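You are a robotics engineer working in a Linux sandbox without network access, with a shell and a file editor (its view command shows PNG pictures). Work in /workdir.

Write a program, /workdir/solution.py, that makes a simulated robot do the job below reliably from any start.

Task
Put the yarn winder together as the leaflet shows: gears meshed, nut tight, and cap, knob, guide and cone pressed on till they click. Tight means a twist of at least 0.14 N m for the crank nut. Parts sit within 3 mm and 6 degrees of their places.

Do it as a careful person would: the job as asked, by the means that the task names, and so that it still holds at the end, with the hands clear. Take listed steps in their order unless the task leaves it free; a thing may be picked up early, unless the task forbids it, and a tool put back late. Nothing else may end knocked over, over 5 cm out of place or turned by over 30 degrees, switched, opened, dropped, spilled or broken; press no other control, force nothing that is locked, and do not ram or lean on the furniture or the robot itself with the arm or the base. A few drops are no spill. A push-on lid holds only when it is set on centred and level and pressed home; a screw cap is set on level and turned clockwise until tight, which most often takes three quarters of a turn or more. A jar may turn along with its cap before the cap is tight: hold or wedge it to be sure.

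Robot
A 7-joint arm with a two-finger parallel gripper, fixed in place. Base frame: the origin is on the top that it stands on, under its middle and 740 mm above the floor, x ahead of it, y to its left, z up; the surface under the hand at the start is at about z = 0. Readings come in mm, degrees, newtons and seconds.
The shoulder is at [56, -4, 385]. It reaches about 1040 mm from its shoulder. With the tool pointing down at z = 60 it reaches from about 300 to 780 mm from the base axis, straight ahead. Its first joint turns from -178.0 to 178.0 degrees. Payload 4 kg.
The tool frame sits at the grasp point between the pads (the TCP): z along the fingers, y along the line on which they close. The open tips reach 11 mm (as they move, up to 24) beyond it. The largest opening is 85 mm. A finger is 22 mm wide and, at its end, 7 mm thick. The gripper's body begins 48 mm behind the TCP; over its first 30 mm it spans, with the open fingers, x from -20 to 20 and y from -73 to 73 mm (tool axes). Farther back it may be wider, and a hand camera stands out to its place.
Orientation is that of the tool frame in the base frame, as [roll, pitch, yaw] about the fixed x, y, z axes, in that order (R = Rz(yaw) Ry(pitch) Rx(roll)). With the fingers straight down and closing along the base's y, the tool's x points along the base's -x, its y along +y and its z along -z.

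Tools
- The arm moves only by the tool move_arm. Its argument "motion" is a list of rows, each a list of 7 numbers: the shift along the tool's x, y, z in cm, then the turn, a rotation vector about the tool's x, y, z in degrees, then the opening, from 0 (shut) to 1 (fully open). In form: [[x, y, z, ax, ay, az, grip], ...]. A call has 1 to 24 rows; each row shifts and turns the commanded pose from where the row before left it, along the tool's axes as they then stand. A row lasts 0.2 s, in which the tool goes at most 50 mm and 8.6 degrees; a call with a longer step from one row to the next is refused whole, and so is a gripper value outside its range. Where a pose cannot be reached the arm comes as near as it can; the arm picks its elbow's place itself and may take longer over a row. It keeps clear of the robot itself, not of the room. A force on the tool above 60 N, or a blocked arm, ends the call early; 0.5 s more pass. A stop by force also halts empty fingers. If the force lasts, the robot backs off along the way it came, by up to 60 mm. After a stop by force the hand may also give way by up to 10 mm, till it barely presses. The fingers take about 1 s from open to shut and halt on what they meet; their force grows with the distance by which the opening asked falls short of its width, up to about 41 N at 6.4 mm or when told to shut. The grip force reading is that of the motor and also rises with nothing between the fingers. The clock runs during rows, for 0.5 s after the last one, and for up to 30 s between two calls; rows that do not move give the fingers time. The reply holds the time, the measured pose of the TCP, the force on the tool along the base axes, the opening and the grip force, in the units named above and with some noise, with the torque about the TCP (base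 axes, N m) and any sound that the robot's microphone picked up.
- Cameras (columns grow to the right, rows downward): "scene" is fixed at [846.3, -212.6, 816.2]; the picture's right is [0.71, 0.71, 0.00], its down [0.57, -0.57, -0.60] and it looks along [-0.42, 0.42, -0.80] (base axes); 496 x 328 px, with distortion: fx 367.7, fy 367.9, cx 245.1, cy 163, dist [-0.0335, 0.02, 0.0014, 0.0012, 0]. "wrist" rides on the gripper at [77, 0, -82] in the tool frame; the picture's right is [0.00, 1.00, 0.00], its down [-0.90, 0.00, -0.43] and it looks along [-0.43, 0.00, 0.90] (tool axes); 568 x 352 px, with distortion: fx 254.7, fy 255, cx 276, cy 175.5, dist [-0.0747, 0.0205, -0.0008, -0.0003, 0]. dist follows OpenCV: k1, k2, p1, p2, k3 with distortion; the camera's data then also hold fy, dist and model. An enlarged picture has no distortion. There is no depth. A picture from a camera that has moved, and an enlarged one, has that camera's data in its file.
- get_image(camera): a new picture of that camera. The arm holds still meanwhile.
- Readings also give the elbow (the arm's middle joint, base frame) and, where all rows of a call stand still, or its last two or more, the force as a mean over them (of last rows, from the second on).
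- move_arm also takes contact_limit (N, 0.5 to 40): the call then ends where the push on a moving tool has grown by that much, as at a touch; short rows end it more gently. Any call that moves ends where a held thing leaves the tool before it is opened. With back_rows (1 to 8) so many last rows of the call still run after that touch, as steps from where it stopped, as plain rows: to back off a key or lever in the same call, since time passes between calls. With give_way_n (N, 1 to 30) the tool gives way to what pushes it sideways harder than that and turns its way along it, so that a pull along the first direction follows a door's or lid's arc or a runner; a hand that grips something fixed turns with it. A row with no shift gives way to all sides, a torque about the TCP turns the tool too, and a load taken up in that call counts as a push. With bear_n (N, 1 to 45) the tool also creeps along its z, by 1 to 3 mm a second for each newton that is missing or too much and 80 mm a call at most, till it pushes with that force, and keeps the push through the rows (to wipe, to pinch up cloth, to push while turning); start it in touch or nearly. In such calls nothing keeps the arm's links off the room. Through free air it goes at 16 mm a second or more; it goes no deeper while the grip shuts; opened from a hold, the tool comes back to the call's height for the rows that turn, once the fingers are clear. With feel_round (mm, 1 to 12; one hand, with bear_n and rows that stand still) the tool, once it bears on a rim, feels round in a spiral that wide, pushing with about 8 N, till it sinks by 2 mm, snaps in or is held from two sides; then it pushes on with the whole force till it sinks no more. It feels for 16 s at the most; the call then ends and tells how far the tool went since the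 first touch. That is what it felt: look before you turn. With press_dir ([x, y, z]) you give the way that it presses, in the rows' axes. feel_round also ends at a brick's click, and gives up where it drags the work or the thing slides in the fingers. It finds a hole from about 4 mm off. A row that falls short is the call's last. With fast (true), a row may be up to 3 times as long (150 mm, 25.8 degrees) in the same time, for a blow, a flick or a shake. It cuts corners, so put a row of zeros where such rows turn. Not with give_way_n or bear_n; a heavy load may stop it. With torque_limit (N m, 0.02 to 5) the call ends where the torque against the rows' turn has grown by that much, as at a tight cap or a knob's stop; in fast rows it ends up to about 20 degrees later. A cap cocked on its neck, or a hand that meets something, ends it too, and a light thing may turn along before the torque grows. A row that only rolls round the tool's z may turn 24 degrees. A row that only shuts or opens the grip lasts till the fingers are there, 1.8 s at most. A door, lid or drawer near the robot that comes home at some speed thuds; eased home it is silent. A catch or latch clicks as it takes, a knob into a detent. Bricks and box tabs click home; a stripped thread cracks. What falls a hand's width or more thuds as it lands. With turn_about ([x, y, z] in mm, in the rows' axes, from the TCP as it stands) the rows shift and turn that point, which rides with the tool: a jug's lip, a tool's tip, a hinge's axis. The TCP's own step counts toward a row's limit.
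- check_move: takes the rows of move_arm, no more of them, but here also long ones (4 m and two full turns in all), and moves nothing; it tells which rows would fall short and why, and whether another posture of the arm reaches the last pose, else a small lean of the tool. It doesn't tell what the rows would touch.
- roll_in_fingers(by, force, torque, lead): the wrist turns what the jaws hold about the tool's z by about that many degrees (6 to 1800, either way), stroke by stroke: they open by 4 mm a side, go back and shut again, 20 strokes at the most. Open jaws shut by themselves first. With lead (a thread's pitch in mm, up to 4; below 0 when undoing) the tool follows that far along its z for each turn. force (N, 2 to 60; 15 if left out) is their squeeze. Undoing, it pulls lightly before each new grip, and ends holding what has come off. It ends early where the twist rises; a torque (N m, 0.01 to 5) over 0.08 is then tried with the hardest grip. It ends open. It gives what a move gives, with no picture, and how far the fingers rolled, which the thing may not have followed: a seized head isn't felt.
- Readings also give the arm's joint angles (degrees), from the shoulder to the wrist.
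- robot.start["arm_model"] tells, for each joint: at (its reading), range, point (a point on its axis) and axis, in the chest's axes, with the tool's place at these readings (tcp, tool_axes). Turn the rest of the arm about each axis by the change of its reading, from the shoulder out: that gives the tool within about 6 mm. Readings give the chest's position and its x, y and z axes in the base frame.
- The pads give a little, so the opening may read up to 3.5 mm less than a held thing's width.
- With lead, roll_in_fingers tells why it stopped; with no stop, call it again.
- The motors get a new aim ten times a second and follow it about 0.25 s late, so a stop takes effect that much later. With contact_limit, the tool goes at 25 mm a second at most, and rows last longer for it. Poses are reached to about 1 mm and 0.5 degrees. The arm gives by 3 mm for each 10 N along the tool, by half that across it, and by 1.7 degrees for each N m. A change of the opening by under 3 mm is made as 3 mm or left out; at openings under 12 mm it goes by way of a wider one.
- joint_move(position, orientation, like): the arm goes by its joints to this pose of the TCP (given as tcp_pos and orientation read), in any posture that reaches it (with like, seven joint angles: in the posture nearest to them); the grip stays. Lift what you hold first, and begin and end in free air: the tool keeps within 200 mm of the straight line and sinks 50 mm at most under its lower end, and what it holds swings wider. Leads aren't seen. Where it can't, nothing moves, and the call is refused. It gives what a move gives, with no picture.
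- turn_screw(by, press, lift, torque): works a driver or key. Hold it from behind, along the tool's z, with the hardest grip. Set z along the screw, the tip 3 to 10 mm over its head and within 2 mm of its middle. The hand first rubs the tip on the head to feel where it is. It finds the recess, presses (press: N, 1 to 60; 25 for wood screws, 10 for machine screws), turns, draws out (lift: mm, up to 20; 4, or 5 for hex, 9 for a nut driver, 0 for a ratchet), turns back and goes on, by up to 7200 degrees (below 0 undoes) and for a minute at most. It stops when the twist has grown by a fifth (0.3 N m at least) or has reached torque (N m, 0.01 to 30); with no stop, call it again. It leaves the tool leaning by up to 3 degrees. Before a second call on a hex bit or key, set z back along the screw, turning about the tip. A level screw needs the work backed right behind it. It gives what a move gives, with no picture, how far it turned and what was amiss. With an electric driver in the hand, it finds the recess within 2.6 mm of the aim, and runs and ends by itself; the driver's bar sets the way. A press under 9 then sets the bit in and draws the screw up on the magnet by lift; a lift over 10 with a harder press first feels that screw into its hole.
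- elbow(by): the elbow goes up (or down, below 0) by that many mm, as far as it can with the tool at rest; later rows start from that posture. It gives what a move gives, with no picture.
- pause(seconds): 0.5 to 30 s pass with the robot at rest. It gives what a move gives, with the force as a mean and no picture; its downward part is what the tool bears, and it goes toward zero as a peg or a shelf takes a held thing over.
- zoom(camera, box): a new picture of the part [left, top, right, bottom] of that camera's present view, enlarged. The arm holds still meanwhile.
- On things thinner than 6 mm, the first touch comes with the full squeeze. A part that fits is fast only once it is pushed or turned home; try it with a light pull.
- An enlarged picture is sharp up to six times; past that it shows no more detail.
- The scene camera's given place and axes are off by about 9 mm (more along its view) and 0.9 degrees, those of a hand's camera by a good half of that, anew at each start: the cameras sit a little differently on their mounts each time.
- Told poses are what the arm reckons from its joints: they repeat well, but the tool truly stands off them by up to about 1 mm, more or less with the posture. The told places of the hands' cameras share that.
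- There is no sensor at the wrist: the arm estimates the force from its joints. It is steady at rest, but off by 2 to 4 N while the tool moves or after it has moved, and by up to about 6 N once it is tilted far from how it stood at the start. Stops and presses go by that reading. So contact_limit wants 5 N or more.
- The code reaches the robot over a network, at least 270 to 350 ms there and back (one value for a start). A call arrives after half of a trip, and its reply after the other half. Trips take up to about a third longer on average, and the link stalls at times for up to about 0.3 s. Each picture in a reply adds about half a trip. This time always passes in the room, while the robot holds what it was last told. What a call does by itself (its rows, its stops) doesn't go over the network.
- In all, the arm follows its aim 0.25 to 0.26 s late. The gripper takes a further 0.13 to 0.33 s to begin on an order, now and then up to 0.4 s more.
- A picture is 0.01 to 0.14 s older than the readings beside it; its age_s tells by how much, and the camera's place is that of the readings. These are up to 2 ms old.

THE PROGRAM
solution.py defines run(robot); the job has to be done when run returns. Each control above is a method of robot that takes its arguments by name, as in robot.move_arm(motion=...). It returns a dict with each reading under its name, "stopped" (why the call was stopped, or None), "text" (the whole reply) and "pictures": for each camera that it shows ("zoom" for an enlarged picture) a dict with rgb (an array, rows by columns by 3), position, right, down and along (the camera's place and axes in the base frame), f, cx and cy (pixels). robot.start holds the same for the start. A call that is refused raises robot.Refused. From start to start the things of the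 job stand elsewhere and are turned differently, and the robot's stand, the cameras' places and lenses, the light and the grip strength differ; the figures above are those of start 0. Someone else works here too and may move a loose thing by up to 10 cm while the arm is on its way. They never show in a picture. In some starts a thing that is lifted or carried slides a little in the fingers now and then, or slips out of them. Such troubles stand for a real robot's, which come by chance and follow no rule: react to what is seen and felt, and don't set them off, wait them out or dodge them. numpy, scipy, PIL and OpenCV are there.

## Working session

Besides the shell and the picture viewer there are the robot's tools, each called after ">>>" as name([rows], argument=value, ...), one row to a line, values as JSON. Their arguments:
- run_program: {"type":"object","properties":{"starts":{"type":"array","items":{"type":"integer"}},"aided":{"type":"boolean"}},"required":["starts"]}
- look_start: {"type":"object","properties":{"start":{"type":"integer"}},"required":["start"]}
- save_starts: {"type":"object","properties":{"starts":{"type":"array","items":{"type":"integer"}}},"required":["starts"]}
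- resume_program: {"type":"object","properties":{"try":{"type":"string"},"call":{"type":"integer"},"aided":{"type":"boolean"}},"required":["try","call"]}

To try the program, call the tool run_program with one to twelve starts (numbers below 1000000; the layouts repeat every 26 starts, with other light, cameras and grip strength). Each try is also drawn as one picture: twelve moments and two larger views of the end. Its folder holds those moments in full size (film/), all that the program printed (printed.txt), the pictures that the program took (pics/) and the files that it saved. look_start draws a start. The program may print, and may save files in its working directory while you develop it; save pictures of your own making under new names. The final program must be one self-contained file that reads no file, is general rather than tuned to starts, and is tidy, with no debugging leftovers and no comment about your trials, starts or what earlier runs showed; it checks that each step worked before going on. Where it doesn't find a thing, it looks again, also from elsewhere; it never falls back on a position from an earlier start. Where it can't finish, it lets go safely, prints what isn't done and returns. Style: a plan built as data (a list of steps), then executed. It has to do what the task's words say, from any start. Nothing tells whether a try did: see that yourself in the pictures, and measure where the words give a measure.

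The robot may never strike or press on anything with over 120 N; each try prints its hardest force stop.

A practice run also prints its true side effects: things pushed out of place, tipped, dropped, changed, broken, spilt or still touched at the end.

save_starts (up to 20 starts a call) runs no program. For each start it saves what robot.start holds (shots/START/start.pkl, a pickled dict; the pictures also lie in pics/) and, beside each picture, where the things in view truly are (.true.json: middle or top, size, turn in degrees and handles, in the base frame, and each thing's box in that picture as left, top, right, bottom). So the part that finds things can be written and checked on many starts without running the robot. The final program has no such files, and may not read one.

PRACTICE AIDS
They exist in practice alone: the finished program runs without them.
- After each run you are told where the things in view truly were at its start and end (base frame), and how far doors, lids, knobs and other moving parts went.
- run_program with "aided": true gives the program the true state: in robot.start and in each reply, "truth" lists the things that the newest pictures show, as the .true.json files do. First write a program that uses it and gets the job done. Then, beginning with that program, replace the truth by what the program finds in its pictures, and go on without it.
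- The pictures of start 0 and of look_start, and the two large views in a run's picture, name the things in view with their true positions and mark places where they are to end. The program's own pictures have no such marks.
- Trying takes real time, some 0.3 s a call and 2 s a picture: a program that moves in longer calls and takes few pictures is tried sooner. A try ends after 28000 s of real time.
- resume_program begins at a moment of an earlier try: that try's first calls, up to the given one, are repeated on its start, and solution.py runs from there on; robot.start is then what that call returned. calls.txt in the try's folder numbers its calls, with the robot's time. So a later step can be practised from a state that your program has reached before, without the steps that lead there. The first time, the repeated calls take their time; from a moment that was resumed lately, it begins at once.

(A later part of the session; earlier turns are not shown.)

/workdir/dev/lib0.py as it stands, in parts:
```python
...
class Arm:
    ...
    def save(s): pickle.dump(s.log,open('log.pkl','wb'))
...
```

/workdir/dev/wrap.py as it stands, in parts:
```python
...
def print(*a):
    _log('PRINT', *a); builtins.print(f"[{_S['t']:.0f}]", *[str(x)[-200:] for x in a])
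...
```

>>> run_program(starts=[1168,1169,1170,1171,1172,1173,1174,1175,1176,1177,1178,1179])

```text
start 1168: the program ran to its end; ended at 994 s after 359 calls; force stops 0; side effects: none; picture: runs/074_start1168/film.png
truly, at the start (base frame, mm): small gear middle [451.0, -127.0, 27.0], turned 161.0 degrees; idler gear middle [252.0, -106.0, 12.0], turned -122.0 degrees; crank gear middle [146.0, -229.0, 13.0], turned 27.0 degrees; crank nut middle [375.0, -646.0, 8.0], turned -25.0 degrees; axle cap middle [219.0, -349.0, 8.0], turned 170.0 degrees; crank knob middle [317.0, -818.0, 9.0], turned 143.0 degrees; yarn guide middle [221.0, -634.0, 69.0], turned -121.0 degrees; winding cone middle [244.0, -452.0, 34.0], turned 69.0 degrees; peg block middle [246.0, -591.0, 17.0], turned -121.0 degrees
truly, at the end (base frame, mm): small gear middle [295.0, -330.0, 45.0], turned 98.0 degrees; idler gear middle [295.0, -375.0, 30.0], turned -166.0 degrees; crank gear middle [295.0, -443.0, 31.0], turned -134.0 degrees; crank nut middle [295.0, -443.0, 50.0], turned -42.0 degrees; axle cap middle [295.0, -375.0, 51.0], turned 173.0 degrees; crank knob middle [276.0, -463.0, 48.0], turned -135.0 degrees; yarn guide middle [296.0, -255.0, 82.0], turned -90.0 degrees; winding cone middle [296.0, -334.0, 114.0], turned 94.0 degrees; leaflet middle [555.0, -503.0, 133.0], turned -85.0 degrees; peg block middle [246.0, -591.0, 17.0], turned -121.0 degrees
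mesh the crank gear: the crank gear slipped out of the fingers

start 1169: the program ran to its end; ended at 889 s after 353 calls; force stops 0; side effects: none; picture: runs/074_start1169/film.png
truly, at the start (base frame, mm): small gear middle [406.0, 403.0, 27.0], turned 77.0 degrees; idler gear middle [130.0, 341.0, 12.0], turned 146.0 degrees; crank gear middle [288.0, 178.0, 13.0], turned -78.0 degrees; crank nut middle [471.0, 153.0, 8.0], turned -177.0 degrees; axle cap middle [419.0, 204.0, 8.0], turned -174.0 degrees; crank knob middle [739.0, 500.0, 9.0], turned 158.0 degrees; yarn guide middle [766.0, 273.0, 69.0], turned -21.0 degrees; winding cone middle [693.0, 246.0, 44.0], turned 144.0 degrees; peg block middle [720.0, 291.0, 17.0], turned -21.0 degrees
truly, at the end (base frame, mm): small gear middle [380.0, 295.0, 45.0], turned 78.0 degrees; idler gear middle [425.0, 295.0, 30.0], turned 75.0 degrees; crank gear middle [493.0, 295.0, 31.0], turned -45.0 degrees; crank nut middle [493.0, 295.0, 50.0], turned -177.0 degrees; axle cap middle [425.0, 295.0, 51.0], turned -177.0 degrees; crank knob middle [513.0, 275.0, 48.0], turned -9.0 degrees; yarn guide middle [305.0, 295.0, 82.0], turned 0.0 degrees; winding cone middle [377.0, 298.0, 114.0], turned -35.0 degrees; leaflet middle [400.0, 556.0, 133.0], turned -2.0 degrees; peg block middle [720.0, 291.0, 17.0], turned -21.0 degrees

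start 1170: the program ran to its end; ended at 800 s after 285 calls; force stops 0; side effects: none; picture: runs/074_start1170/film.png
truly, at the start (base frame, mm): small gear middle [486.0, 365.0, 27.0], turned -62.0 degrees; idler gear middle [64.0, 281.0, 12.0], turned 165.0 degrees; crank gear middle [397.0, 100.0, 13.0], turned 139.0 degrees; crank nut middle [421.0, 364.0, 8.0], turned 151.0 degrees; axle cap middle [726.0, 174.0, 8.0], turned 143.0 degrees; crank knob middle [547.0, 130.0, 9.0], turned -142.0 degrees; yarn guide middle [722.0, 291.0, 69.0], turned 2.0 degrees; winding cone middle [532.0, 351.0, 39.0], turned 17.0 degrees; leaflet middle [406.0, 510.0, 133.0], turned 2.0 degrees; peg block middle [673.0, 289.0, 17.0], turned 2.0 degrees
truly, at the end (base frame, mm): small gear middle [380.0, 245.0, 45.0], turned -3.0 degrees; idler gear middle [426.0, 245.0, 30.0], turned 75.0 degrees; crank gear middle [493.0, 245.0, 31.0], turned -44.0 degrees; crank nut middle [493.0, 245.0, 50.0], turned 150.0 degrees; axle cap middle [425.0, 245.0, 51.0], turned 116.0 degrees; crank knob middle [513.0, 225.0, 48.0], turned -61.0 degrees; yarn guide middle [305.0, 245.0, 82.0], turned 0.0 degrees; winding cone middle [378.0, 248.0, 114.0], turned -61.0 degrees; leaflet middle [406.0, 510.0, 133.0], turned 2.0 degrees; peg block middle [673.0, 289.0, 17.0], turned 2.0 degrees

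start 1171: the program ran to its end; ended at 905 s after 338 calls; force stops 0; side effects: none; picture: runs/074_start1171/film.png
truly, at the start (base frame, mm): small gear middle [408.0, 135.0, 27.0], turned -89.0 degrees; idler gear middle [320.0, 216.0, 12.0], turned -25.0 degrees; crank gear middle [504.0, 344.0, 13.0], turned 101.0 degrees; crank nut middle [911.0, 195.0, 8.0], turned -126.0 degrees; axle cap middle [624.0, 92.0, 8.0], turned 52.0 degrees; crank knob middle [776.0, -31.0, 9.0], turned 85.0 degrees; yarn guide middle [801.0, 264.0, 69.0], turned -6.0 degrees; winding cone middle [604.0, 126.0, 38.0], turned -49.0 degrees; peg block middle [752.0, 269.0, 17.0], turned -6.0 degrees; leaflet middle [480.0, 507.0, 133.0], turned 0.0 degrees
truly, at the end (base frame, mm): small gear middle [480.0, 245.0, 45.0], turned -88.0 degrees; idler gear middle [525.0, 245.0, 30.0], turned -19.0 degrees; crank gear middle [593.0, 245.0, 31.0], turned -36.0 degrees; crank nut middle [593.0, 245.0, 50.0], turned -140.0 degrees; axle cap middle [525.0, 245.0, 51.0], turned 66.0 degrees; crank knob middle [616.0, 229.0, 48.0], turned -49.0 degrees; yarn guide middle [405.0, 245.0, 82.0], turned -1.0 degrees; winding cone middle [477.0, 247.0, 114.0], turned -35.0 degrees; leaflet middle [480.0, 507.0, 133.0], turned 0.0 degrees; peg block middle [752.0, 269.0, 17.0], turned -6.0 degrees

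start 1172: the program ran to its end; ended at 903 s after 335 calls; force stops 0; side effects: none; picture: runs/074_start1172/film.png
truly, at the start (base frame, mm): small gear middle [363.0, 397.0, 27.0], turned -113.0 degrees; idler gear middle [272.0, 315.0, 12.0], turned 7.0 degrees; crank gear middle [417.0, 155.0, 13.0], turned -2.0 degrees; crank nut middle [579.0, 426.0, 8.0], turned -56.0 degrees; axle cap middle [530.0, 215.0, 8.0], turned 129.0 degrees; crank knob middle [648.0, 414.0, 9.0], turned 29.0 degrees; yarn guide middle [851.0, 259.0, 69.0], turned 27.0 degrees; winding cone middle [602.0, 369.0, 30.0], turned 106.0 degrees
truly, at the end (base frame, mm): small gear middle [480.0, 295.0, 45.0], turned -128.0 degrees; idler gear middle [526.0, 294.0, 30.0], turned 6.0 degrees; crank gear middle [593.0, 295.0, 31.0], turned -41.0 degrees; crank nut middle [593.0, 295.0, 50.0], turned -85.0 degrees; axle cap middle [526.0, 295.0, 51.0], turned 142.0 degrees; crank knob middle [614.0, 277.0, 48.0], turned 107.0 degrees; yarn guide middle [405.0, 295.0, 82.0], turned 0.0 degrees; winding cone middle [482.0, 298.0, 114.0], turned -119.0 degrees; peg block middle [807.0, 236.0, 17.0], turned 27.0 degrees; leaflet middle [520.0, 573.0, 133.0], turned 0.0 degrees
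press on the cone: the winding cone does not go on to its post

start 1173: the program ran to its end; ended at 897 s after 346 calls; force stops 0; side effects: none; picture: runs/074_start1173/film.png
truly, at the start (base frame, mm): small gear middle [300.0, 251.0, 27.0], turned -61.0 degrees; idler gear middle [440.0, 403.0, 12.0], turned -48.0 degrees; crank gear middle [191.0, 330.0, 13.0], turned 50.0 degrees; crank nut middle [516.0, 411.0, 8.0], turned -163.0 degrees; axle cap middle [606.0, 400.0, 8.0], turned -10.0 degrees; crank knob middle [832.0, 263.0, 9.0], turned 136.0 degrees; yarn guide middle [808.0, 353.0, 69.0], turned -6.0 degrees; winding cone middle [618.0, 223.0, 30.0], turned -43.0 degrees; peg block middle [759.0, 358.0, 17.0], turned -6.0 degrees; leaflet middle [470.0, 574.0, 133.0], turned 0.0 degrees
truly, at the end (base frame, mm): small gear middle [430.0, 295.0, 45.0], turned -85.0 degrees; idler gear middle [475.0, 295.0, 30.0], turned -22.0 degrees; crank gear middle [543.0, 295.0, 31.0], turned -33.0 degrees; crank nut middle [543.0, 295.0, 50.0], turned 166.0 degrees; axle cap middle [475.0, 295.0, 51.0], turned 17.0 degrees; crank knob middle [566.0, 280.0, 48.0], turned 4.0 degrees; yarn guide middle [355.0, 295.0, 82.0], turned 0.0 degrees; winding cone middle [434.0, 297.0, 114.0], turned -150.0 degrees; leaflet middle [470.0, 574.0, 133.0], turned 0.0 degrees; peg block middle [759.0, 358.0, 17.0], turned -6.0 degrees
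put on the nut: the fingers did not close on the crank nut

start 1174: the program ran to its end; ended at 861 s after 326 calls; force stops 0; side effects: none; picture: runs/074_start1174/film.png
truly, at the start (base frame, mm): small gear middle [328.0, 352.0, 27.0], turned -141.0 degrees; idler gear middle [508.0, 107.0, 12.0], turned 141.0 degrees; crank gear middle [328.0, 108.0, 13.0], turned -84.0 degrees; crank nut middle [525.0, 348.0, 8.0], turned 96.0 degrees; axle cap middle [579.0, 175.0, 8.0], turned 44.0 degrees; crank knob middle [566.0, 400.0, 9.0], turned -115.0 degrees; yarn guide middle [924.0, 370.0, 69.0], turned 3.0 degrees; winding cone middle [697.0, 110.0, 39.0], turned 92.0 degrees
truly, at the end (base frame, mm): small gear middle [530.0, 295.0, 45.0], turned -152.0 degrees; idler gear middle [576.0, 294.0, 30.0], turned -176.0 degrees; crank gear middle [643.0, 295.0, 31.0], turned -40.0 degrees; crank nut middle [643.0, 295.0, 50.0], turned 96.0 degrees; axle cap middle [576.0, 295.0, 51.0], turned 59.0 degrees; crank knob middle [665.0, 277.0, 48.0], turned -73.0 degrees; yarn guide middle [455.0, 295.0, 82.0], turned 0.0 degrees; winding cone middle [531.0, 299.0, 114.0], turned -103.0 degrees

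start 1175: the program ran to its end; ended at 832 s after 323 calls; force stops 0; side effects: none; picture: runs/074_start1175/film.png
truly, at the start (base frame, mm): small gear middle [457.0, 320.0, 27.0], turned -136.0 degrees; idler gear middle [248.0, 339.0, 12.0], turned 75.0 degrees; crank gear middle [151.0, 233.0, 13.0], turned 107.0 degrees; crank nut middle [765.0, 231.0, 8.0], turned -62.0 degrees; axle cap middle [481.0, 96.0, 8.0], turned 77.0 degrees; crank knob middle [458.0, 144.0, 9.0], turned 72.0 degrees; yarn guide middle [759.0, 348.0, 69.0], turned 2.0 degrees; winding cone middle [532.0, 98.0, 39.0], turned 15.0 degrees; leaflet middle [470.0, 524.0, 133.0], turned 0.0 degrees; peg block middle [709.0, 346.0, 17.0], turned 2.0 degrees
truly, at the end (base frame, mm): small gear middle [430.0, 245.0, 45.0], turned -152.0 degrees; idler gear middle [475.0, 245.0, 30.0], turned 71.0 degrees; crank gear middle [543.0, 245.0, 31.0], turned -41.0 degrees; crank nut middle [543.0, 245.0, 50.0], turned -91.0 degrees; axle cap middle [475.0, 245.0, 51.0], turned 46.0 degrees; crank knob middle [564.0, 227.0, 48.0], turned -166.0 degrees; yarn guide middle [355.0, 245.0, 82.0], turned 1.0 degrees; winding cone middle [428.0, 249.0, 114.0], turned -61.0 degrees; leaflet middle [470.0, 524.0, 133.0], turned 0.0 degrees; peg block middle [709.0, 346.0, 17.0], turned 2.0 degrees

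start 1176: the program ran to its end; ended at 939 s after 356 calls; force stops 0; side effects: none; picture: runs/074_start1176/film.png
truly, at the start (base frame, mm): small gear middle [428.0, 166.0, 27.0], turned -86.0 degrees; idler gear middle [246.0, 201.0, 12.0], turned 87.0 degrees; crank gear middle [394.0, 64.0, 13.0], turned 96.0 degrees; crank nut middle [650.0, 155.0, 8.0], turned -24.0 degrees; axle cap middle [716.0, 162.0, 8.0], turned -21.0 degrees; crank knob middle [507.0, 84.0, 9.0], turned -130.0 degrees; yarn guide middle [765.0, 263.0, 69.0], turned -17.0 degrees; winding cone middle [875.0, 145.0, 33.0], turned 175.0 degrees
truly, at the end (base frame, mm): small gear middle [430.0, 245.0, 45.0], turned -104.0 degrees; idler gear middle [475.0, 245.0, 30.0], turned 109.0 degrees; crank gear middle [543.0, 245.0, 31.0], turned -57.0 degrees; crank nut middle [543.0, 245.0, 50.0], turned -20.0 degrees; axle cap middle [475.0, 245.0, 51.0], turned -17.0 degrees; crank knob middle [559.0, 222.0, 48.0], turned -61.0 degrees; yarn guide middle [355.0, 245.0, 82.0], turned 0.0 degrees; winding cone middle [431.0, 249.0, 114.0], turned -105.0 degrees; leaflet middle [525.0, 476.0, 133.0], turned 6.0 degrees; peg block middle [718.0, 278.0, 17.0], turned -17.0 degrees
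press on the cone: the winding cone slipped out of the fingers
press on the cone: the winding cone slipped out of the fingers

start 1177: the program ran to its end; ended at 944 s after 361 calls; force stops 0; side effects: none; picture: runs/074_start1177/film.png
truly, at the start (base frame, mm): small gear middle [550.0, -21.0, 27.0], turned -9.0 degrees; idler gear middle [806.0, 168.0, 12.0], turned -15.0 degrees; crank gear middle [560.0, 200.0, 13.0], turned 122.0 degrees; crank nut middle [391.0, 143.0, 8.0], turned -28.0 degrees; axle cap middle [354.0, 73.0, 8.0], turned 117.0 degrees; crank knob middle [484.0, -105.0, 9.0], turned 96.0 degrees; yarn guide middle [223.0, -236.0, 69.0], turned -174.0 degrees; winding cone middle [342.0, -194.0, 43.0], turned 100.0 degrees; leaflet middle [628.0, -156.0, 133.0], turned -136.0 degrees
truly, at the end (base frame, mm): small gear middle [470.0, 53.0, 45.0], turned 10.0 degrees; idler gear middle [438.0, 21.0, 30.0], turned -74.0 degrees; crank gear middle [390.0, -27.0, 31.0], turned 177.0 degrees; crank nut middle [390.0, -27.0, 50.0], turned -43.0 degrees; axle cap middle [438.0, 21.0, 51.0], turned 118.0 degrees; crank knob middle [362.0, -26.0, 48.0], turned -115.0 degrees; yarn guide middle [524.0, 106.0, 82.0], turned -136.0 degrees; winding cone middle [475.0, 53.0, 114.0], turned 178.0 degrees; leaflet middle [628.0, -156.0, 133.0], turned -136.0 degrees; peg block middle [273.0, -230.0, 17.0], turned -174.0 degrees

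start 1178: the program ran to its end; ended at 879 s after 321 calls; force stops 0; side effects: none; picture: runs/074_start1178/film.png
truly, at the start (base frame, mm): small gear middle [50.0, 366.0, 27.0], turned 60.0 degrees; idler gear middle [323.0, 391.0, 12.0], turned -165.0 degrees; crank gear middle [341.0, 180.0, 13.0], turned -115.0 degrees; crank nut middle [630.0, 189.0, 8.0], turned -4.0 degrees; axle cap middle [461.0, 199.0, 8.0], turned 122.0 degrees; crank knob middle [797.0, 136.0, 9.0], turned 87.0 degrees; yarn guide middle [711.0, 326.0, 69.0], turned -18.0 degrees; winding cone middle [509.0, 307.0, 40.0], turned -55.0 degrees; leaflet middle [347.0, 557.0, 133.0], turned 3.0 degrees; peg block middle [663.0, 341.0, 17.0], turned -18.0 degrees
truly, at the end (base frame, mm): idler gear middle [375.0, 295.0, 30.0], turned -168.0 degrees; crank gear middle [443.0, 295.0, 31.0], turned -35.0 degrees; crank nut middle [443.0, 295.0, 50.0], turned 11.0 degrees; axle cap middle [376.0, 295.0, 51.0], turned 152.0 degrees; crank knob middle [466.0, 279.0, 48.0], turned 179.0 degrees; yarn guide middle [255.0, 295.0, 82.0], turned 0.0 degrees; winding cone middle [333.0, 298.0, 114.0], turned -137.0 degrees; leaflet middle [347.0, 557.0, 133.0], turned 3.0 degrees; peg block middle [664.0, 341.0, 17.0], turned -18.0 degrees
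press on the knob: the crank knob is not where it was seen

start 1179: the program ran to its end; ended at 900 s after 338 calls; force stops 0; side effects: none; picture: runs/074_start1179/film.png
truly, at the start (base frame, mm): small gear middle [486.0, 392.0, 27.0], turned 96.0 degrees; idler gear middle [266.0, 420.0, 12.0], turned -121.0 degrees; crank gear middle [387.0, 46.0, 13.0], turned -154.0 degrees; crank nut middle [568.0, 431.0, 8.0], turned 87.0 degrees; axle cap middle [725.0, 269.0, 8.0], turned -106.0 degrees; crank knob middle [689.0, 390.0, 9.0], turned -38.0 degrees; yarn guide middle [887.0, 357.0, 69.0], turned -3.0 degrees; winding cone middle [662.0, 202.0, 38.0], turned -55.0 degrees
truly, at the end (base frame, mm): small gear middle [530.0, 295.0, 45.0], turned 84.0 degrees; idler gear middle [575.0, 295.0, 30.0], turned -141.0 degrees; crank gear middle [643.0, 295.0, 31.0], turned -42.0 degrees; crank nut middle [643.0, 295.0, 50.0], turned 72.0 degrees; axle cap middle [576.0, 295.0, 51.0], turned -91.0 degrees; crank knob middle [664.0, 276.0, 48.0], turned -65.0 degrees; yarn guide middle [455.0, 295.0, 82.0], turned 0.0 degrees; winding cone middle [531.0, 299.0, 114.0], turned -104.0 degrees; leaflet middle [570.0, 573.0, 133.0], turned 0.0 degrees; peg block middle [837.0, 360.0, 17.0], turned -3.0 degrees
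```

>>> run_program(starts=[1180,1181,1182,1183,1184,1185,1186,1187,1188,1189,1190,1191])

```text
start 1180: the program ran to its end; ended at 783 s after 312 calls; force stops 0; side effects: none; picture: runs/075_start1180/film.png
truly, at the start (base frame, mm): small gear middle [341.0, 127.0, 27.0], turned 86.0 degrees; idler gear middle [211.0, 330.0, 12.0], turned 127.0 degrees; crank gear middle [431.0, 142.0, 13.0], turned 20.0 degrees; crank nut middle [615.0, 128.0, 8.0], turned -161.0 degrees; axle cap middle [402.0, 412.0, 8.0], turned -130.0 degrees; crank knob middle [732.0, 111.0, 9.0], turned -58.0 degrees; yarn guide middle [716.0, 374.0, 69.0], turned -6.0 degrees; winding cone middle [609.0, 199.0, 38.0], turned 97.0 degrees
truly, at the end (base frame, mm): small gear middle [380.0, 295.0, 45.0], turned 105.0 degrees; idler gear middle [425.0, 295.0, 30.0], turned 88.0 degrees; crank gear middle [493.0, 295.0, 31.0], turned -42.0 degrees; crank nut middle [493.0, 295.0, 50.0], turned -146.0 degrees; axle cap middle [426.0, 295.0, 51.0], turned -134.0 degrees; crank knob middle [514.0, 276.0, 48.0], turned -61.0 degrees; yarn guide middle [305.0, 295.0, 82.0], turned -1.0 degrees; winding cone middle [379.0, 299.0, 114.0], turned -74.0 degrees; leaflet middle [413.0, 570.0, 133.0], turned 0.0 degrees; peg block middle [667.0, 379.0, 17.0], turned -6.0 degrees
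put on the small gear: the small gear is not where it was seen

start 1181: the program ran to its end; ended at 716 s after 281 calls; force stops 0; side effects: none; picture: runs/075_start1181/film.png
truly, at the start (base frame, mm): small gear middle [283.0, 139.0, 27.0], turned -5.0 degrees; crank gear middle [304.0, 404.0, 13.0], turned -108.0 degrees; crank nut middle [581.0, 201.0, 8.0], turned -165.0 degrees; axle cap middle [695.0, 91.0, 8.0], turned -72.0 degrees; crank knob middle [476.0, 423.0, 9.0], turned -94.0 degrees; yarn guide middle [759.0, 293.0, 69.0], turned -17.0 degrees; winding cone middle [386.0, 101.0, 39.0], turned 159.0 degrees; peg block middle [711.0, 307.0, 17.0], turned -17.0 degrees; leaflet middle [420.0, 574.0, 133.0], turned 0.0 degrees
truly, at the end (base frame, mm): small gear middle [380.0, 295.0, 45.0], turned 11.0 degrees; idler gear middle [425.0, 295.0, 30.0], turned -61.0 degrees; crank gear middle [493.0, 295.0, 31.0], turned -42.0 degrees; crank nut middle [493.0, 295.0, 50.0], turned -165.0 degrees; axle cap middle [425.0, 295.0, 51.0], turned -13.0 degrees; crank knob middle [514.0, 277.0, 48.0], turned -60.0 degrees; yarn guide middle [305.0, 295.0, 82.0], turned 0.0 degrees; winding cone middle [376.0, 296.0, 114.0], turned -14.0 degrees; leaflet middle [420.0, 574.0, 133.0], turned 0.0 degrees; peg block middle [711.0, 307.0, 17.0], turned -17.0 degrees

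start 1182: the program ran to its end; ended at 859 s after 327 calls; force stops 0; side effects: none; picture: runs/075_start1182/film.png
truly, at the start (base frame, mm): idler gear middle [295.0, 400.0, 12.0], turned -98.0 degrees; crank gear middle [505.0, 123.0, 13.0], turned 86.0 degrees; crank nut middle [581.0, 341.0, 8.0], turned -68.0 degrees; axle cap middle [757.0, 117.0, 8.0], turned 133.0 degrees; crank knob middle [823.0, 165.0, 9.0], turned -131.0 degrees; yarn guide middle [851.0, 306.0, 69.0], turned -2.0 degrees; winding cone middle [689.0, 107.0, 39.0], turned -178.0 degrees
truly, at the end (base frame, mm): small gear middle [530.0, 245.0, 45.0], turned 59.0 degrees; idler gear middle [575.0, 244.0, 30.0], turned -78.0 degrees; crank gear middle [643.0, 245.0, 31.0], turned -40.0 degrees; crank nut middle [643.0, 245.0, 50.0], turned -83.0 degrees; axle cap middle [575.0, 245.0, 51.0], turned 134.0 degrees; crank knob middle [665.0, 227.0, 48.0], turned -180.0 degrees; yarn guide middle [455.0, 245.0, 82.0], turned 1.0 degrees; winding cone middle [528.0, 249.0, 114.0], turned -58.0 degrees; leaflet middle [568.0, 491.0, 133.0], turned -3.0 degrees; peg block middle [801.0, 308.0, 17.0], turned -2.0 degrees
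mesh the idler gear: the fingers did not close on the idler gear

start 1183: the program ran to its end; ended at 775 s after 311 calls; force stops 0; side effects: none; picture: runs/075_start1183/film.png
truly, at the start (base frame, mm): small gear middle [349.0, -122.0, 27.0], turned 26.0 degrees; idler gear middle [300.0, -29.0, 12.0], turned -2.0 degrees; crank gear middle [415.0, 56.0, 13.0], turned 169.0 degrees; crank nut middle [650.0, -392.0, 8.0], turned 176.0 degrees; axle cap middle [619.0, -311.0, 8.0], turned 65.0 degrees; crank knob middle [691.0, -160.0, 9.0], turned -114.0 degrees; yarn guide middle [810.0, -348.0, 69.0], turned -47.0 degrees; winding cone middle [473.0, -124.0, 37.0], turned -165.0 degrees; leaflet middle [738.0, 73.0, 133.0], turned -45.0 degrees; peg block middle [776.0, -313.0, 17.0], turned -47.0 degrees
truly, at the end (base frame, mm): small gear middle [512.0, -95.0, 45.0], turned 27.0 degrees; idler gear middle [544.0, -127.0, 30.0], turned -18.0 degrees; crank gear middle [593.0, -175.0, 31.0], turned -91.0 degrees; crank nut middle [593.0, -176.0, 50.0], turned -139.0 degrees; axle cap middle [545.0, -128.0, 51.0], turned 47.0 degrees; crank knob middle [592.0, -203.0, 48.0], turned -106.0 degrees; yarn guide middle [460.0, -42.0, 82.0], turned -45.0 degrees; winding cone middle [516.0, -98.0, 114.0], turned 147.0 degrees; leaflet middle [738.0, 73.0, 133.0], turned -45.0 degrees; peg block middle [776.0, -313.0, 17.0], turned -47.0 degrees

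start 1184: the program ran to its end; ended at 871 s after 334 calls; force stops 0; side effects: none; picture: runs/075_start1184/film.png
truly, at the start (base frame, mm): idler gear middle [457.0, 174.0, 12.0], turned -73.0 degrees; crank gear middle [185.0, 223.0, 13.0], turned -151.0 degrees; crank nut middle [716.0, 142.0, 8.0], turned 123.0 degrees; axle cap middle [284.0, 171.0, 8.0], turned 102.0 degrees; crank knob middle [546.0, 197.0, 9.0], turned 25.0 degrees; yarn guide middle [788.0, 319.0, 69.0], turned 6.0 degrees; winding cone middle [548.0, 318.0, 28.0], turned -179.0 degrees; peg block middle [739.0, 313.0, 17.0], turned 6.0 degrees; leaflet middle [345.0, 552.0, 133.0], turned 1.0 degrees
truly, at the end (base frame, mm): small gear middle [380.0, 295.0, 45.0], turned -1.0 degrees; idler gear middle [425.0, 295.0, 30.0], turned -42.0 degrees; crank gear middle [493.0, 295.0, 31.0], turned -43.0 degrees; crank nut middle [493.0, 295.0, 50.0], turned -177.0 degrees; axle cap middle [426.0, 295.0, 51.0], turned 102.0 degrees; crank knob middle [514.0, 276.0, 48.0], turned -54.0 degrees; yarn guide middle [305.0, 295.0, 82.0], turned 1.0 degrees; winding cone middle [377.0, 293.0, 114.0], turned 31.0 degrees; leaflet middle [345.0, 552.0, 133.0], turned 1.0 degrees; peg block middle [739.0, 313.0, 17.0], turned 6.0 degrees

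start 1185: the program ran to its end; ended at 817 s after 316 calls; force stops 0; side effects: none; picture: runs/075_start1185/film.png
truly, at the start (base frame, mm): small gear middle [202.0, 451.0, 27.0], turned 102.0 degrees; idler gear middle [261.0, 337.0, 12.0], turned -66.0 degrees; crank gear middle [361.0, 121.0, 13.0], turned -29.0 degrees; crank nut middle [564.0, 180.0, 8.0], turned -130.0 degrees; axle cap middle [659.0, 391.0, 8.0], turned 147.0 degrees; crank knob middle [667.0, 229.0, 9.0], turned -60.0 degrees; yarn guide middle [859.0, 374.0, 69.0], turned 24.0 degrees; winding cone middle [688.0, 347.0, 33.0], turned 164.0 degrees
truly, at the end (base frame, mm): small gear middle [480.0, 295.0, 45.0], turned 87.0 degrees; idler gear middle [526.0, 295.0, 30.0], turned -61.0 degrees; crank gear middle [593.0, 295.0, 31.0], turned -42.0 degrees; crank nut middle [593.0, 295.0, 50.0], turned -115.0 degrees; axle cap middle [526.0, 295.0, 51.0], turned -168.0 degrees; crank knob middle [614.0, 276.0, 48.0], turned -75.0 degrees; yarn guide middle [405.0, 295.0, 82.0], turned -2.0 degrees; winding cone middle [481.0, 299.0, 114.0], turned -95.0 degrees; leaflet middle [571.0, 543.0, 133.0], turned -1.0 degrees; peg block middle [813.0, 354.0, 17.0], turned 24.0 degrees
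mesh the idler gear: the fingers did not close on the idler gear

start 1186: the program ran to its end; ended at 853 s after 333 calls; force stops 0; side effects: none; picture: runs/075_start1186/film.png
truly, at the start (base frame, mm): small gear middle [196.0, 367.0, 27.0], turned -177.0 degrees; idler gear middle [280.0, 415.0, 12.0], turned -166.0 degrees; crank gear middle [227.0, 176.0, 13.0], turned -24.0 degrees; crank nut middle [380.0, 188.0, 8.0], turned 136.0 degrees; axle cap middle [554.0, 205.0, 8.0], turned 95.0 degrees; crank knob middle [509.0, 180.0, 9.0], turned 42.0 degrees; yarn guide middle [754.0, 352.0, 69.0], turned 0.0 degrees; winding cone middle [791.0, 95.0, 36.0], turned 90.0 degrees; leaflet middle [470.0, 574.0, 133.0], turned 0.0 degrees; peg block middle [705.0, 351.0, 17.0], turned 0.0 degrees
truly, at the end (base frame, mm): small gear middle [430.0, 295.0, 45.0], turned 156.0 degrees; idler gear middle [475.0, 295.0, 30.0], turned -172.0 degrees; crank gear middle [543.0, 295.0, 31.0], turned -43.0 degrees; crank nut middle [543.0, 295.0, 50.0], turned 121.0 degrees; axle cap middle [476.0, 295.0, 51.0], turned 95.0 degrees; crank knob middle [564.0, 276.0, 48.0], turned -62.0 degrees; yarn guide middle [355.0, 295.0, 82.0], turned 1.0 degrees; winding cone middle [435.0, 296.0, 114.0], turned -165.0 degrees; peg block middle [705.0, 351.0, 17.0], turned 0.0 degrees; leaflet middle [470.0, 574.0, 133.0], turned 0.0 degrees

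start 1187: the program ran to its end; ended at 819 s after 312 calls; force stops 0; side effects: none; picture: runs/075_start1187/film.png
truly, at the start (base frame, mm): small gear middle [557.0, 43.0, 27.0], turned 92.0 degrees; idler gear middle [277.0, -85.0, 12.0], turned 78.0 degrees; crank gear middle [413.0, -164.0, 13.0], turned 33.0 degrees; crank nut middle [625.0, -82.0, 8.0], turned -32.0 degrees; axle cap middle [623.0, -305.0, 8.0], turned 102.0 degrees; crank knob middle [601.0, -147.0, 9.0], turned -51.0 degrees; yarn guide middle [766.0, -247.0, 69.0], turned -29.0 degrees; winding cone middle [467.0, -200.0, 39.0], turned 105.0 degrees
truly, at the end (base frame, mm): small gear middle [442.0, -24.0, 45.0], turned 77.0 degrees; idler gear middle [474.0, -57.0, 30.0], turned 51.0 degrees; crank gear middle [522.0, -105.0, 31.0], turned -49.0 degrees; crank nut middle [522.0, -105.0, 50.0], turned -32.0 degrees; axle cap middle [474.0, -57.0, 51.0], turned 146.0 degrees; crank knob middle [540.0, -126.0, 48.0], turned 78.0 degrees; yarn guide middle [389.0, 29.0, 82.0], turned -45.0 degrees; winding cone middle [439.0, -28.0, 114.0], turned 44.0 degrees; leaflet middle [667.0, 144.0, 133.0], turned -45.0 degrees; peg block middle [723.0, -223.0, 17.0], turned -29.0 degrees

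start 1188: the program ran to its end; ended at 923 s after 347 calls; force stops 0; side effects: none; picture: runs/075_start1188/film.png
truly, at the start (base frame, mm): small gear middle [228.0, 308.0, 27.0], turned 111.0 degrees; idler gear middle [464.0, 187.0, 12.0], turned 64.0 degrees; crank gear middle [353.0, 162.0, 13.0], turned 107.0 degrees; crank nut middle [681.0, 144.0, 8.0], turned -178.0 degrees; axle cap middle [589.0, 142.0, 8.0], turned -176.0 degrees; crank knob middle [514.0, 61.0, 9.0], turned -99.0 degrees; yarn guide middle [811.0, 359.0, 69.0], turned 10.0 degrees; winding cone middle [653.0, 270.0, 41.0], turned 54.0 degrees; leaflet middle [594.0, 537.0, 133.0], turned 0.0 degrees
truly, at the end (base frame, mm): small gear middle [480.0, 295.0, 45.0], turned 77.0 degrees; idler gear middle [525.0, 295.0, 30.0], turned 109.0 degrees; crank gear middle [593.0, 295.0, 31.0], turned -58.0 degrees; crank nut middle [593.0, 295.0, 50.0], turned -149.0 degrees; axle cap middle [526.0, 295.0, 51.0], turned -149.0 degrees; crank knob middle [608.0, 271.0, 48.0], turned -109.0 degrees; yarn guide middle [405.0, 295.0, 82.0], turned 1.0 degrees; winding cone middle [484.0, 293.0, 114.0], turned 164.0 degrees; leaflet middle [594.0, 537.0, 133.0], turned 0.0 degrees; peg block middle [762.0, 350.0, 17.0], turned 10.0 degrees
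press on the knob: the crank knob slipped out of the fingers

start 1189: the program ran to its end; ended at 823 s after 338 calls; force stops 0; side effects: none; picture: runs/075_start1189/film.png
truly, at the start (base frame, mm): small gear middle [353.0, 305.0, 27.0], turned -100.0 degrees; idler gear middle [154.0, 239.0, 12.0], turned -27.0 degrees; crank gear middle [435.0, 58.0, 13.0], turned -113.0 degrees; crank nut middle [590.0, 75.0, 8.0], turned -180.0 degrees; axle cap middle [575.0, 332.0, 8.0], turned -163.0 degrees; crank knob middle [484.0, 168.0, 9.0], turned 173.0 degrees; yarn guide middle [872.0, 310.0, 69.0], turned -2.0 degrees; winding cone middle [771.0, 189.0, 33.0], turned -138.0 degrees; flower painting middle [15.0, 355.0, 60.0], turned 0.0 degrees; leaflet middle [519.0, 516.0, 133.0], turned -2.0 degrees; slotted block middle [15.0, 355.0, 10.0], turned 0.0 degrees; peg stand middle [45.0, 235.0, 13.0], turned 0.0 degrees
truly, at the end (base frame, mm): small gear middle [480.0, 245.0, 45.0], turned -130.0 degrees; idler gear middle [526.0, 244.0, 30.0], turned -125.0 degrees; crank gear middle [593.0, 245.0, 31.0], turned -42.0 degrees; crank nut middle [593.0, 245.0, 50.0], turned -179.0 degrees; axle cap middle [525.0, 245.0, 51.0], turned -163.0 degrees; crank knob middle [614.0, 226.0, 48.0], turned 126.0 degrees; yarn guide middle [405.0, 245.0, 82.0], turned 0.0 degrees; winding cone middle [483.0, 249.0, 114.0], turned -122.0 degrees; leaflet middle [519.0, 516.0, 133.0], turned -2.0 degrees; peg block middle [822.0, 311.0, 17.0], turned -2.0 degrees

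start 1190: the program ran to its end; ended at 924 s after 366 calls; force stops 0; side effects: none; picture: runs/075_start1190/film.png
truly, at the start (base frame, mm): small gear middle [333.0, 225.0, 27.0], turned -32.0 degrees; idler gear middle [395.0, 358.0, 12.0], turned -113.0 degrees; crank gear middle [189.0, 195.0, 13.0], turned 43.0 degrees; crank nut middle [868.0, 66.0, 8.0], turned -40.0 degrees; axle cap middle [727.0, 26.0, 8.0], turned -171.0 degrees; crank knob middle [436.0, 121.0, 9.0], turned -167.0 degrees; yarn guide middle [847.0, 261.0, 69.0], turned -1.0 degrees; winding cone middle [582.0, 343.0, 38.0], turned 165.0 degrees; leaflet middle [520.0, 523.0, 133.0], turned 0.0 degrees
truly, at the end (base frame, mm): idler gear middle [525.0, 244.0, 30.0], turned -178.0 degrees; crank gear middle [593.0, 245.0, 31.0], turned -38.0 degrees; crank nut middle [593.0, 245.0, 50.0], turned -41.0 degrees; axle cap middle [525.0, 245.0, 51.0], turned -107.0 degrees; crank knob middle [615.0, 228.0, 48.0], turned -49.0 degrees; yarn guide middle [405.0, 245.0, 82.0], turned 0.0 degrees; winding cone middle [480.0, 249.0, 114.0], turned -90.0 degrees; leaflet middle [520.0, 523.0, 133.0], turned 0.0 degrees; peg block middle [798.0, 262.0, 17.0], turned -1.0 degrees

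start 1191: the program ran to its end; ended at 947 s after 380 calls; force stops 0; side effects: none; picture: runs/075_start1191/film.png
truly, at the start (base frame, mm): small gear middle [584.0, 177.0, 27.0], turned 17.0 degrees; idler gear middle [607.0, 321.0, 12.0], turned 60.0 degrees; crank gear middle [415.0, 248.0, 13.0], turned 20.0 degrees; crank nut middle [468.0, -103.0, 8.0], turned 118.0 degrees; axle cap middle [500.0, -66.0, 8.0], turned -51.0 degrees; crank knob middle [320.0, 110.0, 9.0], turned -92.0 degrees; yarn guide middle [210.0, -232.0, 69.0], turned -101.0 degrees; winding cone middle [497.0, 119.0, 37.0], turned 40.0 degrees; leaflet middle [630.0, -139.0, 133.0], turned -135.0 degrees; brass nut middle [689.0, 407.0, 8.0], turned 45.0 degrees; ledge peg middle [754.0, 351.0, 25.0], turned -135.0 degrees
truly, at the end (base frame, mm): small gear middle [470.0, 53.0, 45.0], turned 37.0 degrees; idler gear middle [438.0, 21.0, 30.0], turned 56.0 degrees; crank gear middle [390.0, -27.0, 31.0], turned -180.0 degrees; crank nut middle [390.0, -27.0, 50.0], turned 133.0 degrees; axle cap middle [438.0, 21.0, 51.0], turned -52.0 degrees; crank knob middle [362.0, -27.0, 48.0], turned 89.0 degrees; yarn guide middle [524.0, 106.0, 82.0], turned -135.0 degrees; winding cone middle [466.0, 51.0, 114.0], turned 21.0 degrees; leaflet middle [630.0, -139.0, 133.0], turned -135.0 degrees; peg block middle [219.0, -183.0, 17.0], turned -101.0 degrees
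mesh the idler gear: the fingers did not close on the idler gear
mesh the idler gear: the idler gear does not mesh
```

>>> run_program(starts=[1192,1193])

```text
start 1192: the program ran to its end; ended at 822 s after 318 calls; force stops 0; side effects: none; picture: runs/076_start1192/film.png
truly, at the start (base frame, mm): small gear middle [449.0, 222.0, 27.0], turned -70.0 degrees; idler gear middle [164.0, 317.0, 12.0], turned 100.0 degrees; crank gear middle [294.0, 173.0, 13.0], turned -175.0 degrees; crank nut middle [375.0, 176.0, 8.0], turned 81.0 degrees; axle cap middle [667.0, 50.0, 8.0], turned -83.0 degrees; crank knob middle [424.0, 129.0, 9.0], turned -63.0 degrees; yarn guide middle [799.0, 362.0, 69.0], turned 5.0 degrees; winding cone middle [530.0, 345.0, 41.0], turned -133.0 degrees; flower painting middle [-35.0, 405.0, 60.0], turned 0.0 degrees; ledge peg middle [19.0, 285.0, 25.0], turned 0.0 degrees; slotted block middle [-35.0, 405.0, 10.0], turned 0.0 degrees; peg stand middle [-5.0, 285.0, 13.0], turned 0.0 degrees; brass nut middle [25.0, 200.0, 8.0], turned 180.0 degrees; leaflet middle [496.0, 551.0, 133.0], turned 0.0 degrees
truly, at the end (base frame, mm): small gear middle [430.0, 295.0, 45.0], turned -68.0 degrees; idler gear middle [476.0, 295.0, 30.0], turned 87.0 degrees; crank gear middle [543.0, 295.0, 31.0], turned -43.0 degrees; crank nut middle [543.0, 295.0, 50.0], turned 111.0 degrees; axle cap middle [476.0, 295.0, 51.0], turned -72.0 degrees; crank knob middle [564.0, 276.0, 48.0], turned -61.0 degrees; yarn guide middle [355.0, 295.0, 82.0], turned 0.0 degrees; winding cone middle [434.0, 296.0, 114.0], turned -165.0 degrees; leaflet middle [496.0, 551.0, 133.0], turned 0.0 degrees; peg block middle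 [750.0, 358.0, 17.0], turned 5.0 degrees
put on the small gear: the small gear is not where it was seen

start 1193: the program ran to its end; ended at 776 s after 292 calls; force stops 0; side effects: none; picture: runs/076_start1193/film.png
truly, at the start (base frame, mm): small gear middle [629.0, -42.0, 27.0], turned 100.0 degrees; idler gear middle [278.0, -170.0, 12.0], turned -77.0 degrees; crank gear middle [314.0, 123.0, 13.0], turned 173.0 degrees; crank nut middle [707.0, -380.0, 8.0], turned 129.0 degrees; axle cap middle [798.0, -116.0, 8.0], turned -23.0 degrees; crank knob middle [696.0, -101.0, 9.0], turned -11.0 degrees; yarn guide middle [721.0, -265.0, 69.0], turned -45.0 degrees; winding cone middle [543.0, -257.0, 39.0], turned 4.0 degrees; leaflet middle [667.0, 144.0, 133.0], turned -45.0 degrees; flower painting middle [191.0, 382.0, 60.0], turned -45.0 degrees; slotted block middle [191.0, 382.0, 10.0], turned -45.0 degrees; ledge peg middle [144.0, 259.0, 25.0], turned -45.0 degrees
truly, at the end (base frame, mm): small gear middle [442.0, -25.0, 45.0], turned 125.0 degrees; idler gear middle [474.0, -57.0, 30.0], turned -66.0 degrees; crank gear middle [522.0, -105.0, 31.0], turned -79.0 degrees; crank nut middle [522.0, -105.0, 50.0], turned -170.0 degrees; axle cap middle [474.0, -57.0, 51.0], turned 22.0 degrees; crank knob middle [527.0, -132.0, 48.0], turned -123.0 degrees; yarn guide middle [389.0, 29.0, 82.0], turned -45.0 degrees; winding cone middle [441.0, -21.0, 114.0], turned -77.0 degrees; leaflet middle [667.0, 144.0, 133.0], turned -45.0 degrees; peg block middle [685.0, -231.0, 17.0], turned -45.0 degrees
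```

```bash
cd /workdir && cmp solution.py /tmp/final_v10.py && cmp solution.py runs/076_start1193/solution.py && echo same; for f in runs/07[456]_*/printed.txt; do grep -v '^$' $f | sed "s|^|${f:14:4} |"; done; python - <<'EOF'
import glob
from PIL import Image, ImageDraw
fs = sorted(glob.glob('runs/07[456]_*/film.png'))
W, H = 320, 200
sheet = Image.new('RGB', (W * 5, H * 6))
for i, f in enumerate(fs):
    im = Image.open(f).convert('RGB'); w, h = im.size
    t = im.crop((w // 2, h * 6 // 10, w, h)).resize((W, H), Image.LANCZOS)
    ImageDraw.Draw(t).text((3, H - 12), f[14:18], fill=(255, 255, 255))
    sheet.paste(t, (W * (i % 5), H * (i // 5)))
sheet.save('out/ends26.png'); print(len(fs))
EOF
```

```text
same
1168 mesh the crank gear: the crank gear slipped out of the fingers
1172 press on the cone: the winding cone does not go on to its post
1173 put on the nut: the fingers did not close on the crank nut
1176 press on the cone: the winding cone slipped out of the fingers
1176 press on the cone: the winding cone slipped out of the fingers
1178 press on the knob: the crank knob is not where it was seen
1180 put on the small gear: the small gear is not where it was seen
1182 mesh the idler gear: the fingers did not close on the idler gear
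1185 mesh the idler gear: the fingers did not close on the idler gear
1188 press on the knob: the crank knob slipped out of the fingers
1191 mesh the idler gear: the fingers did not close on the idler gear
1191 mesh the idler gear: the idler gear does not mesh
1192 put on the small gear: the small gear is not where it was seen
26
```

View /workdir/out/ends26.png

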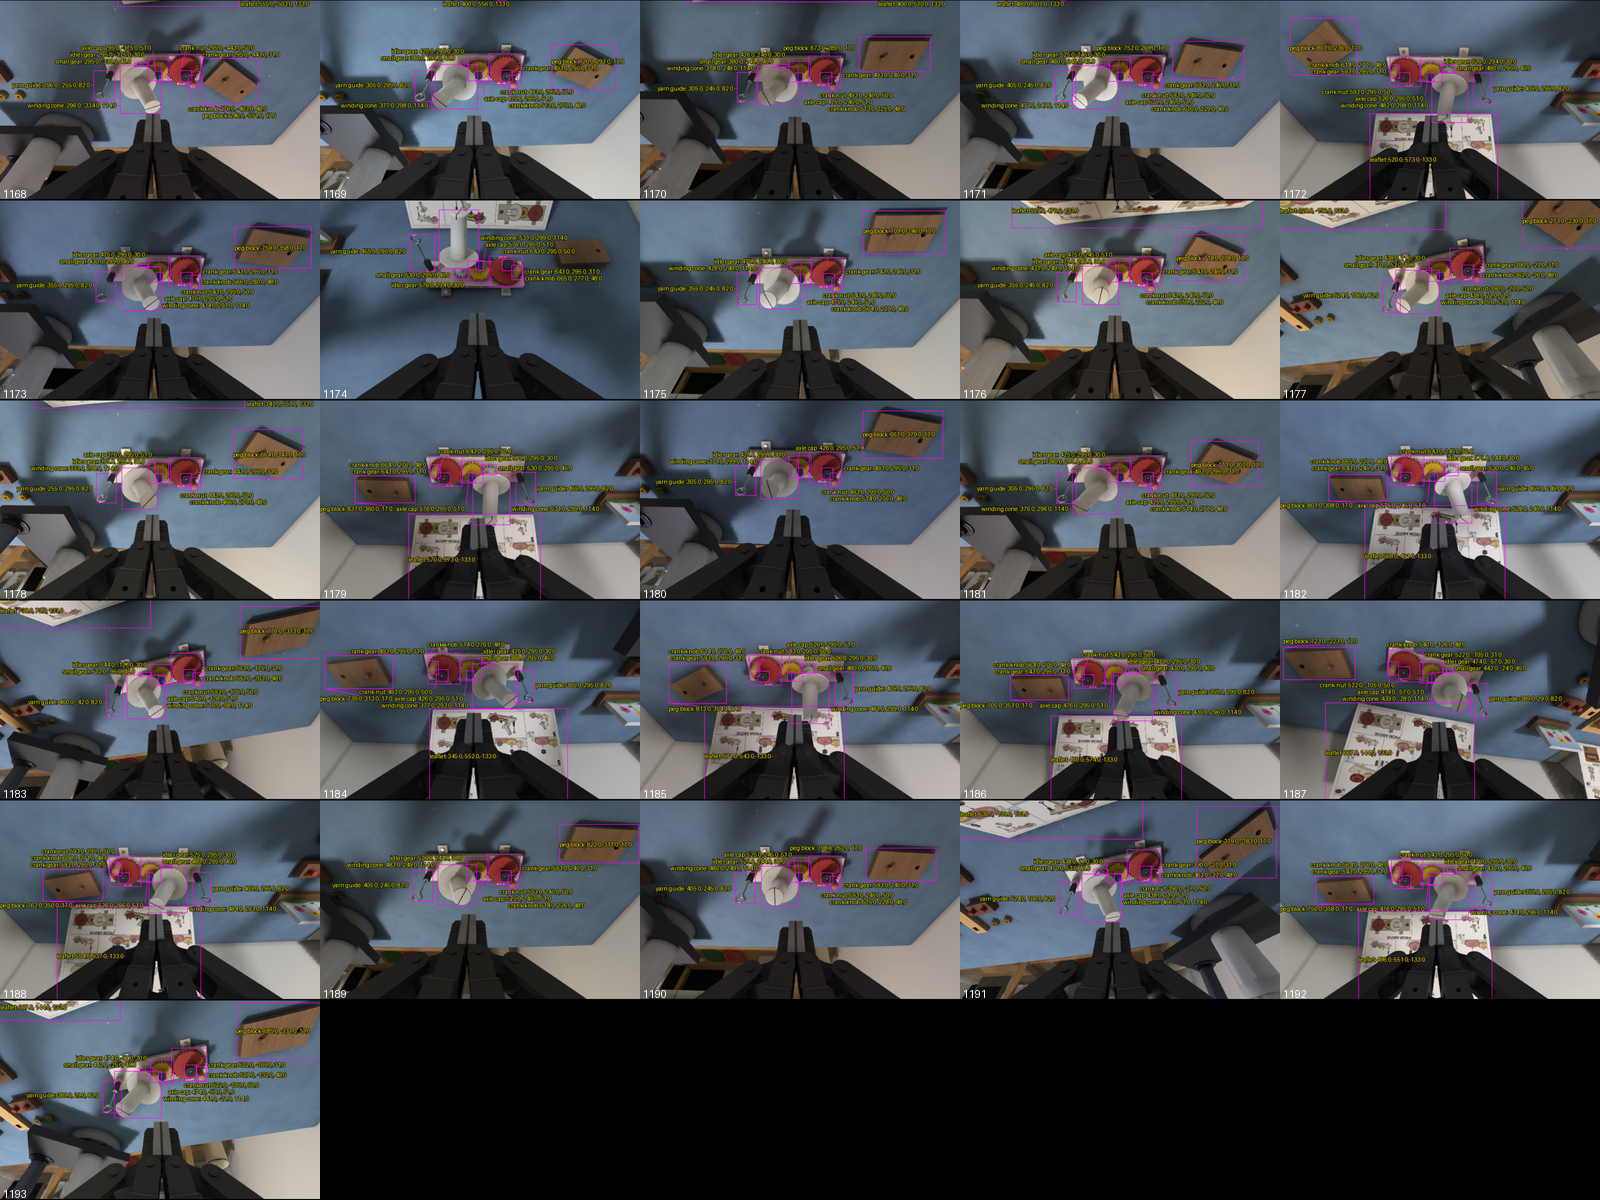

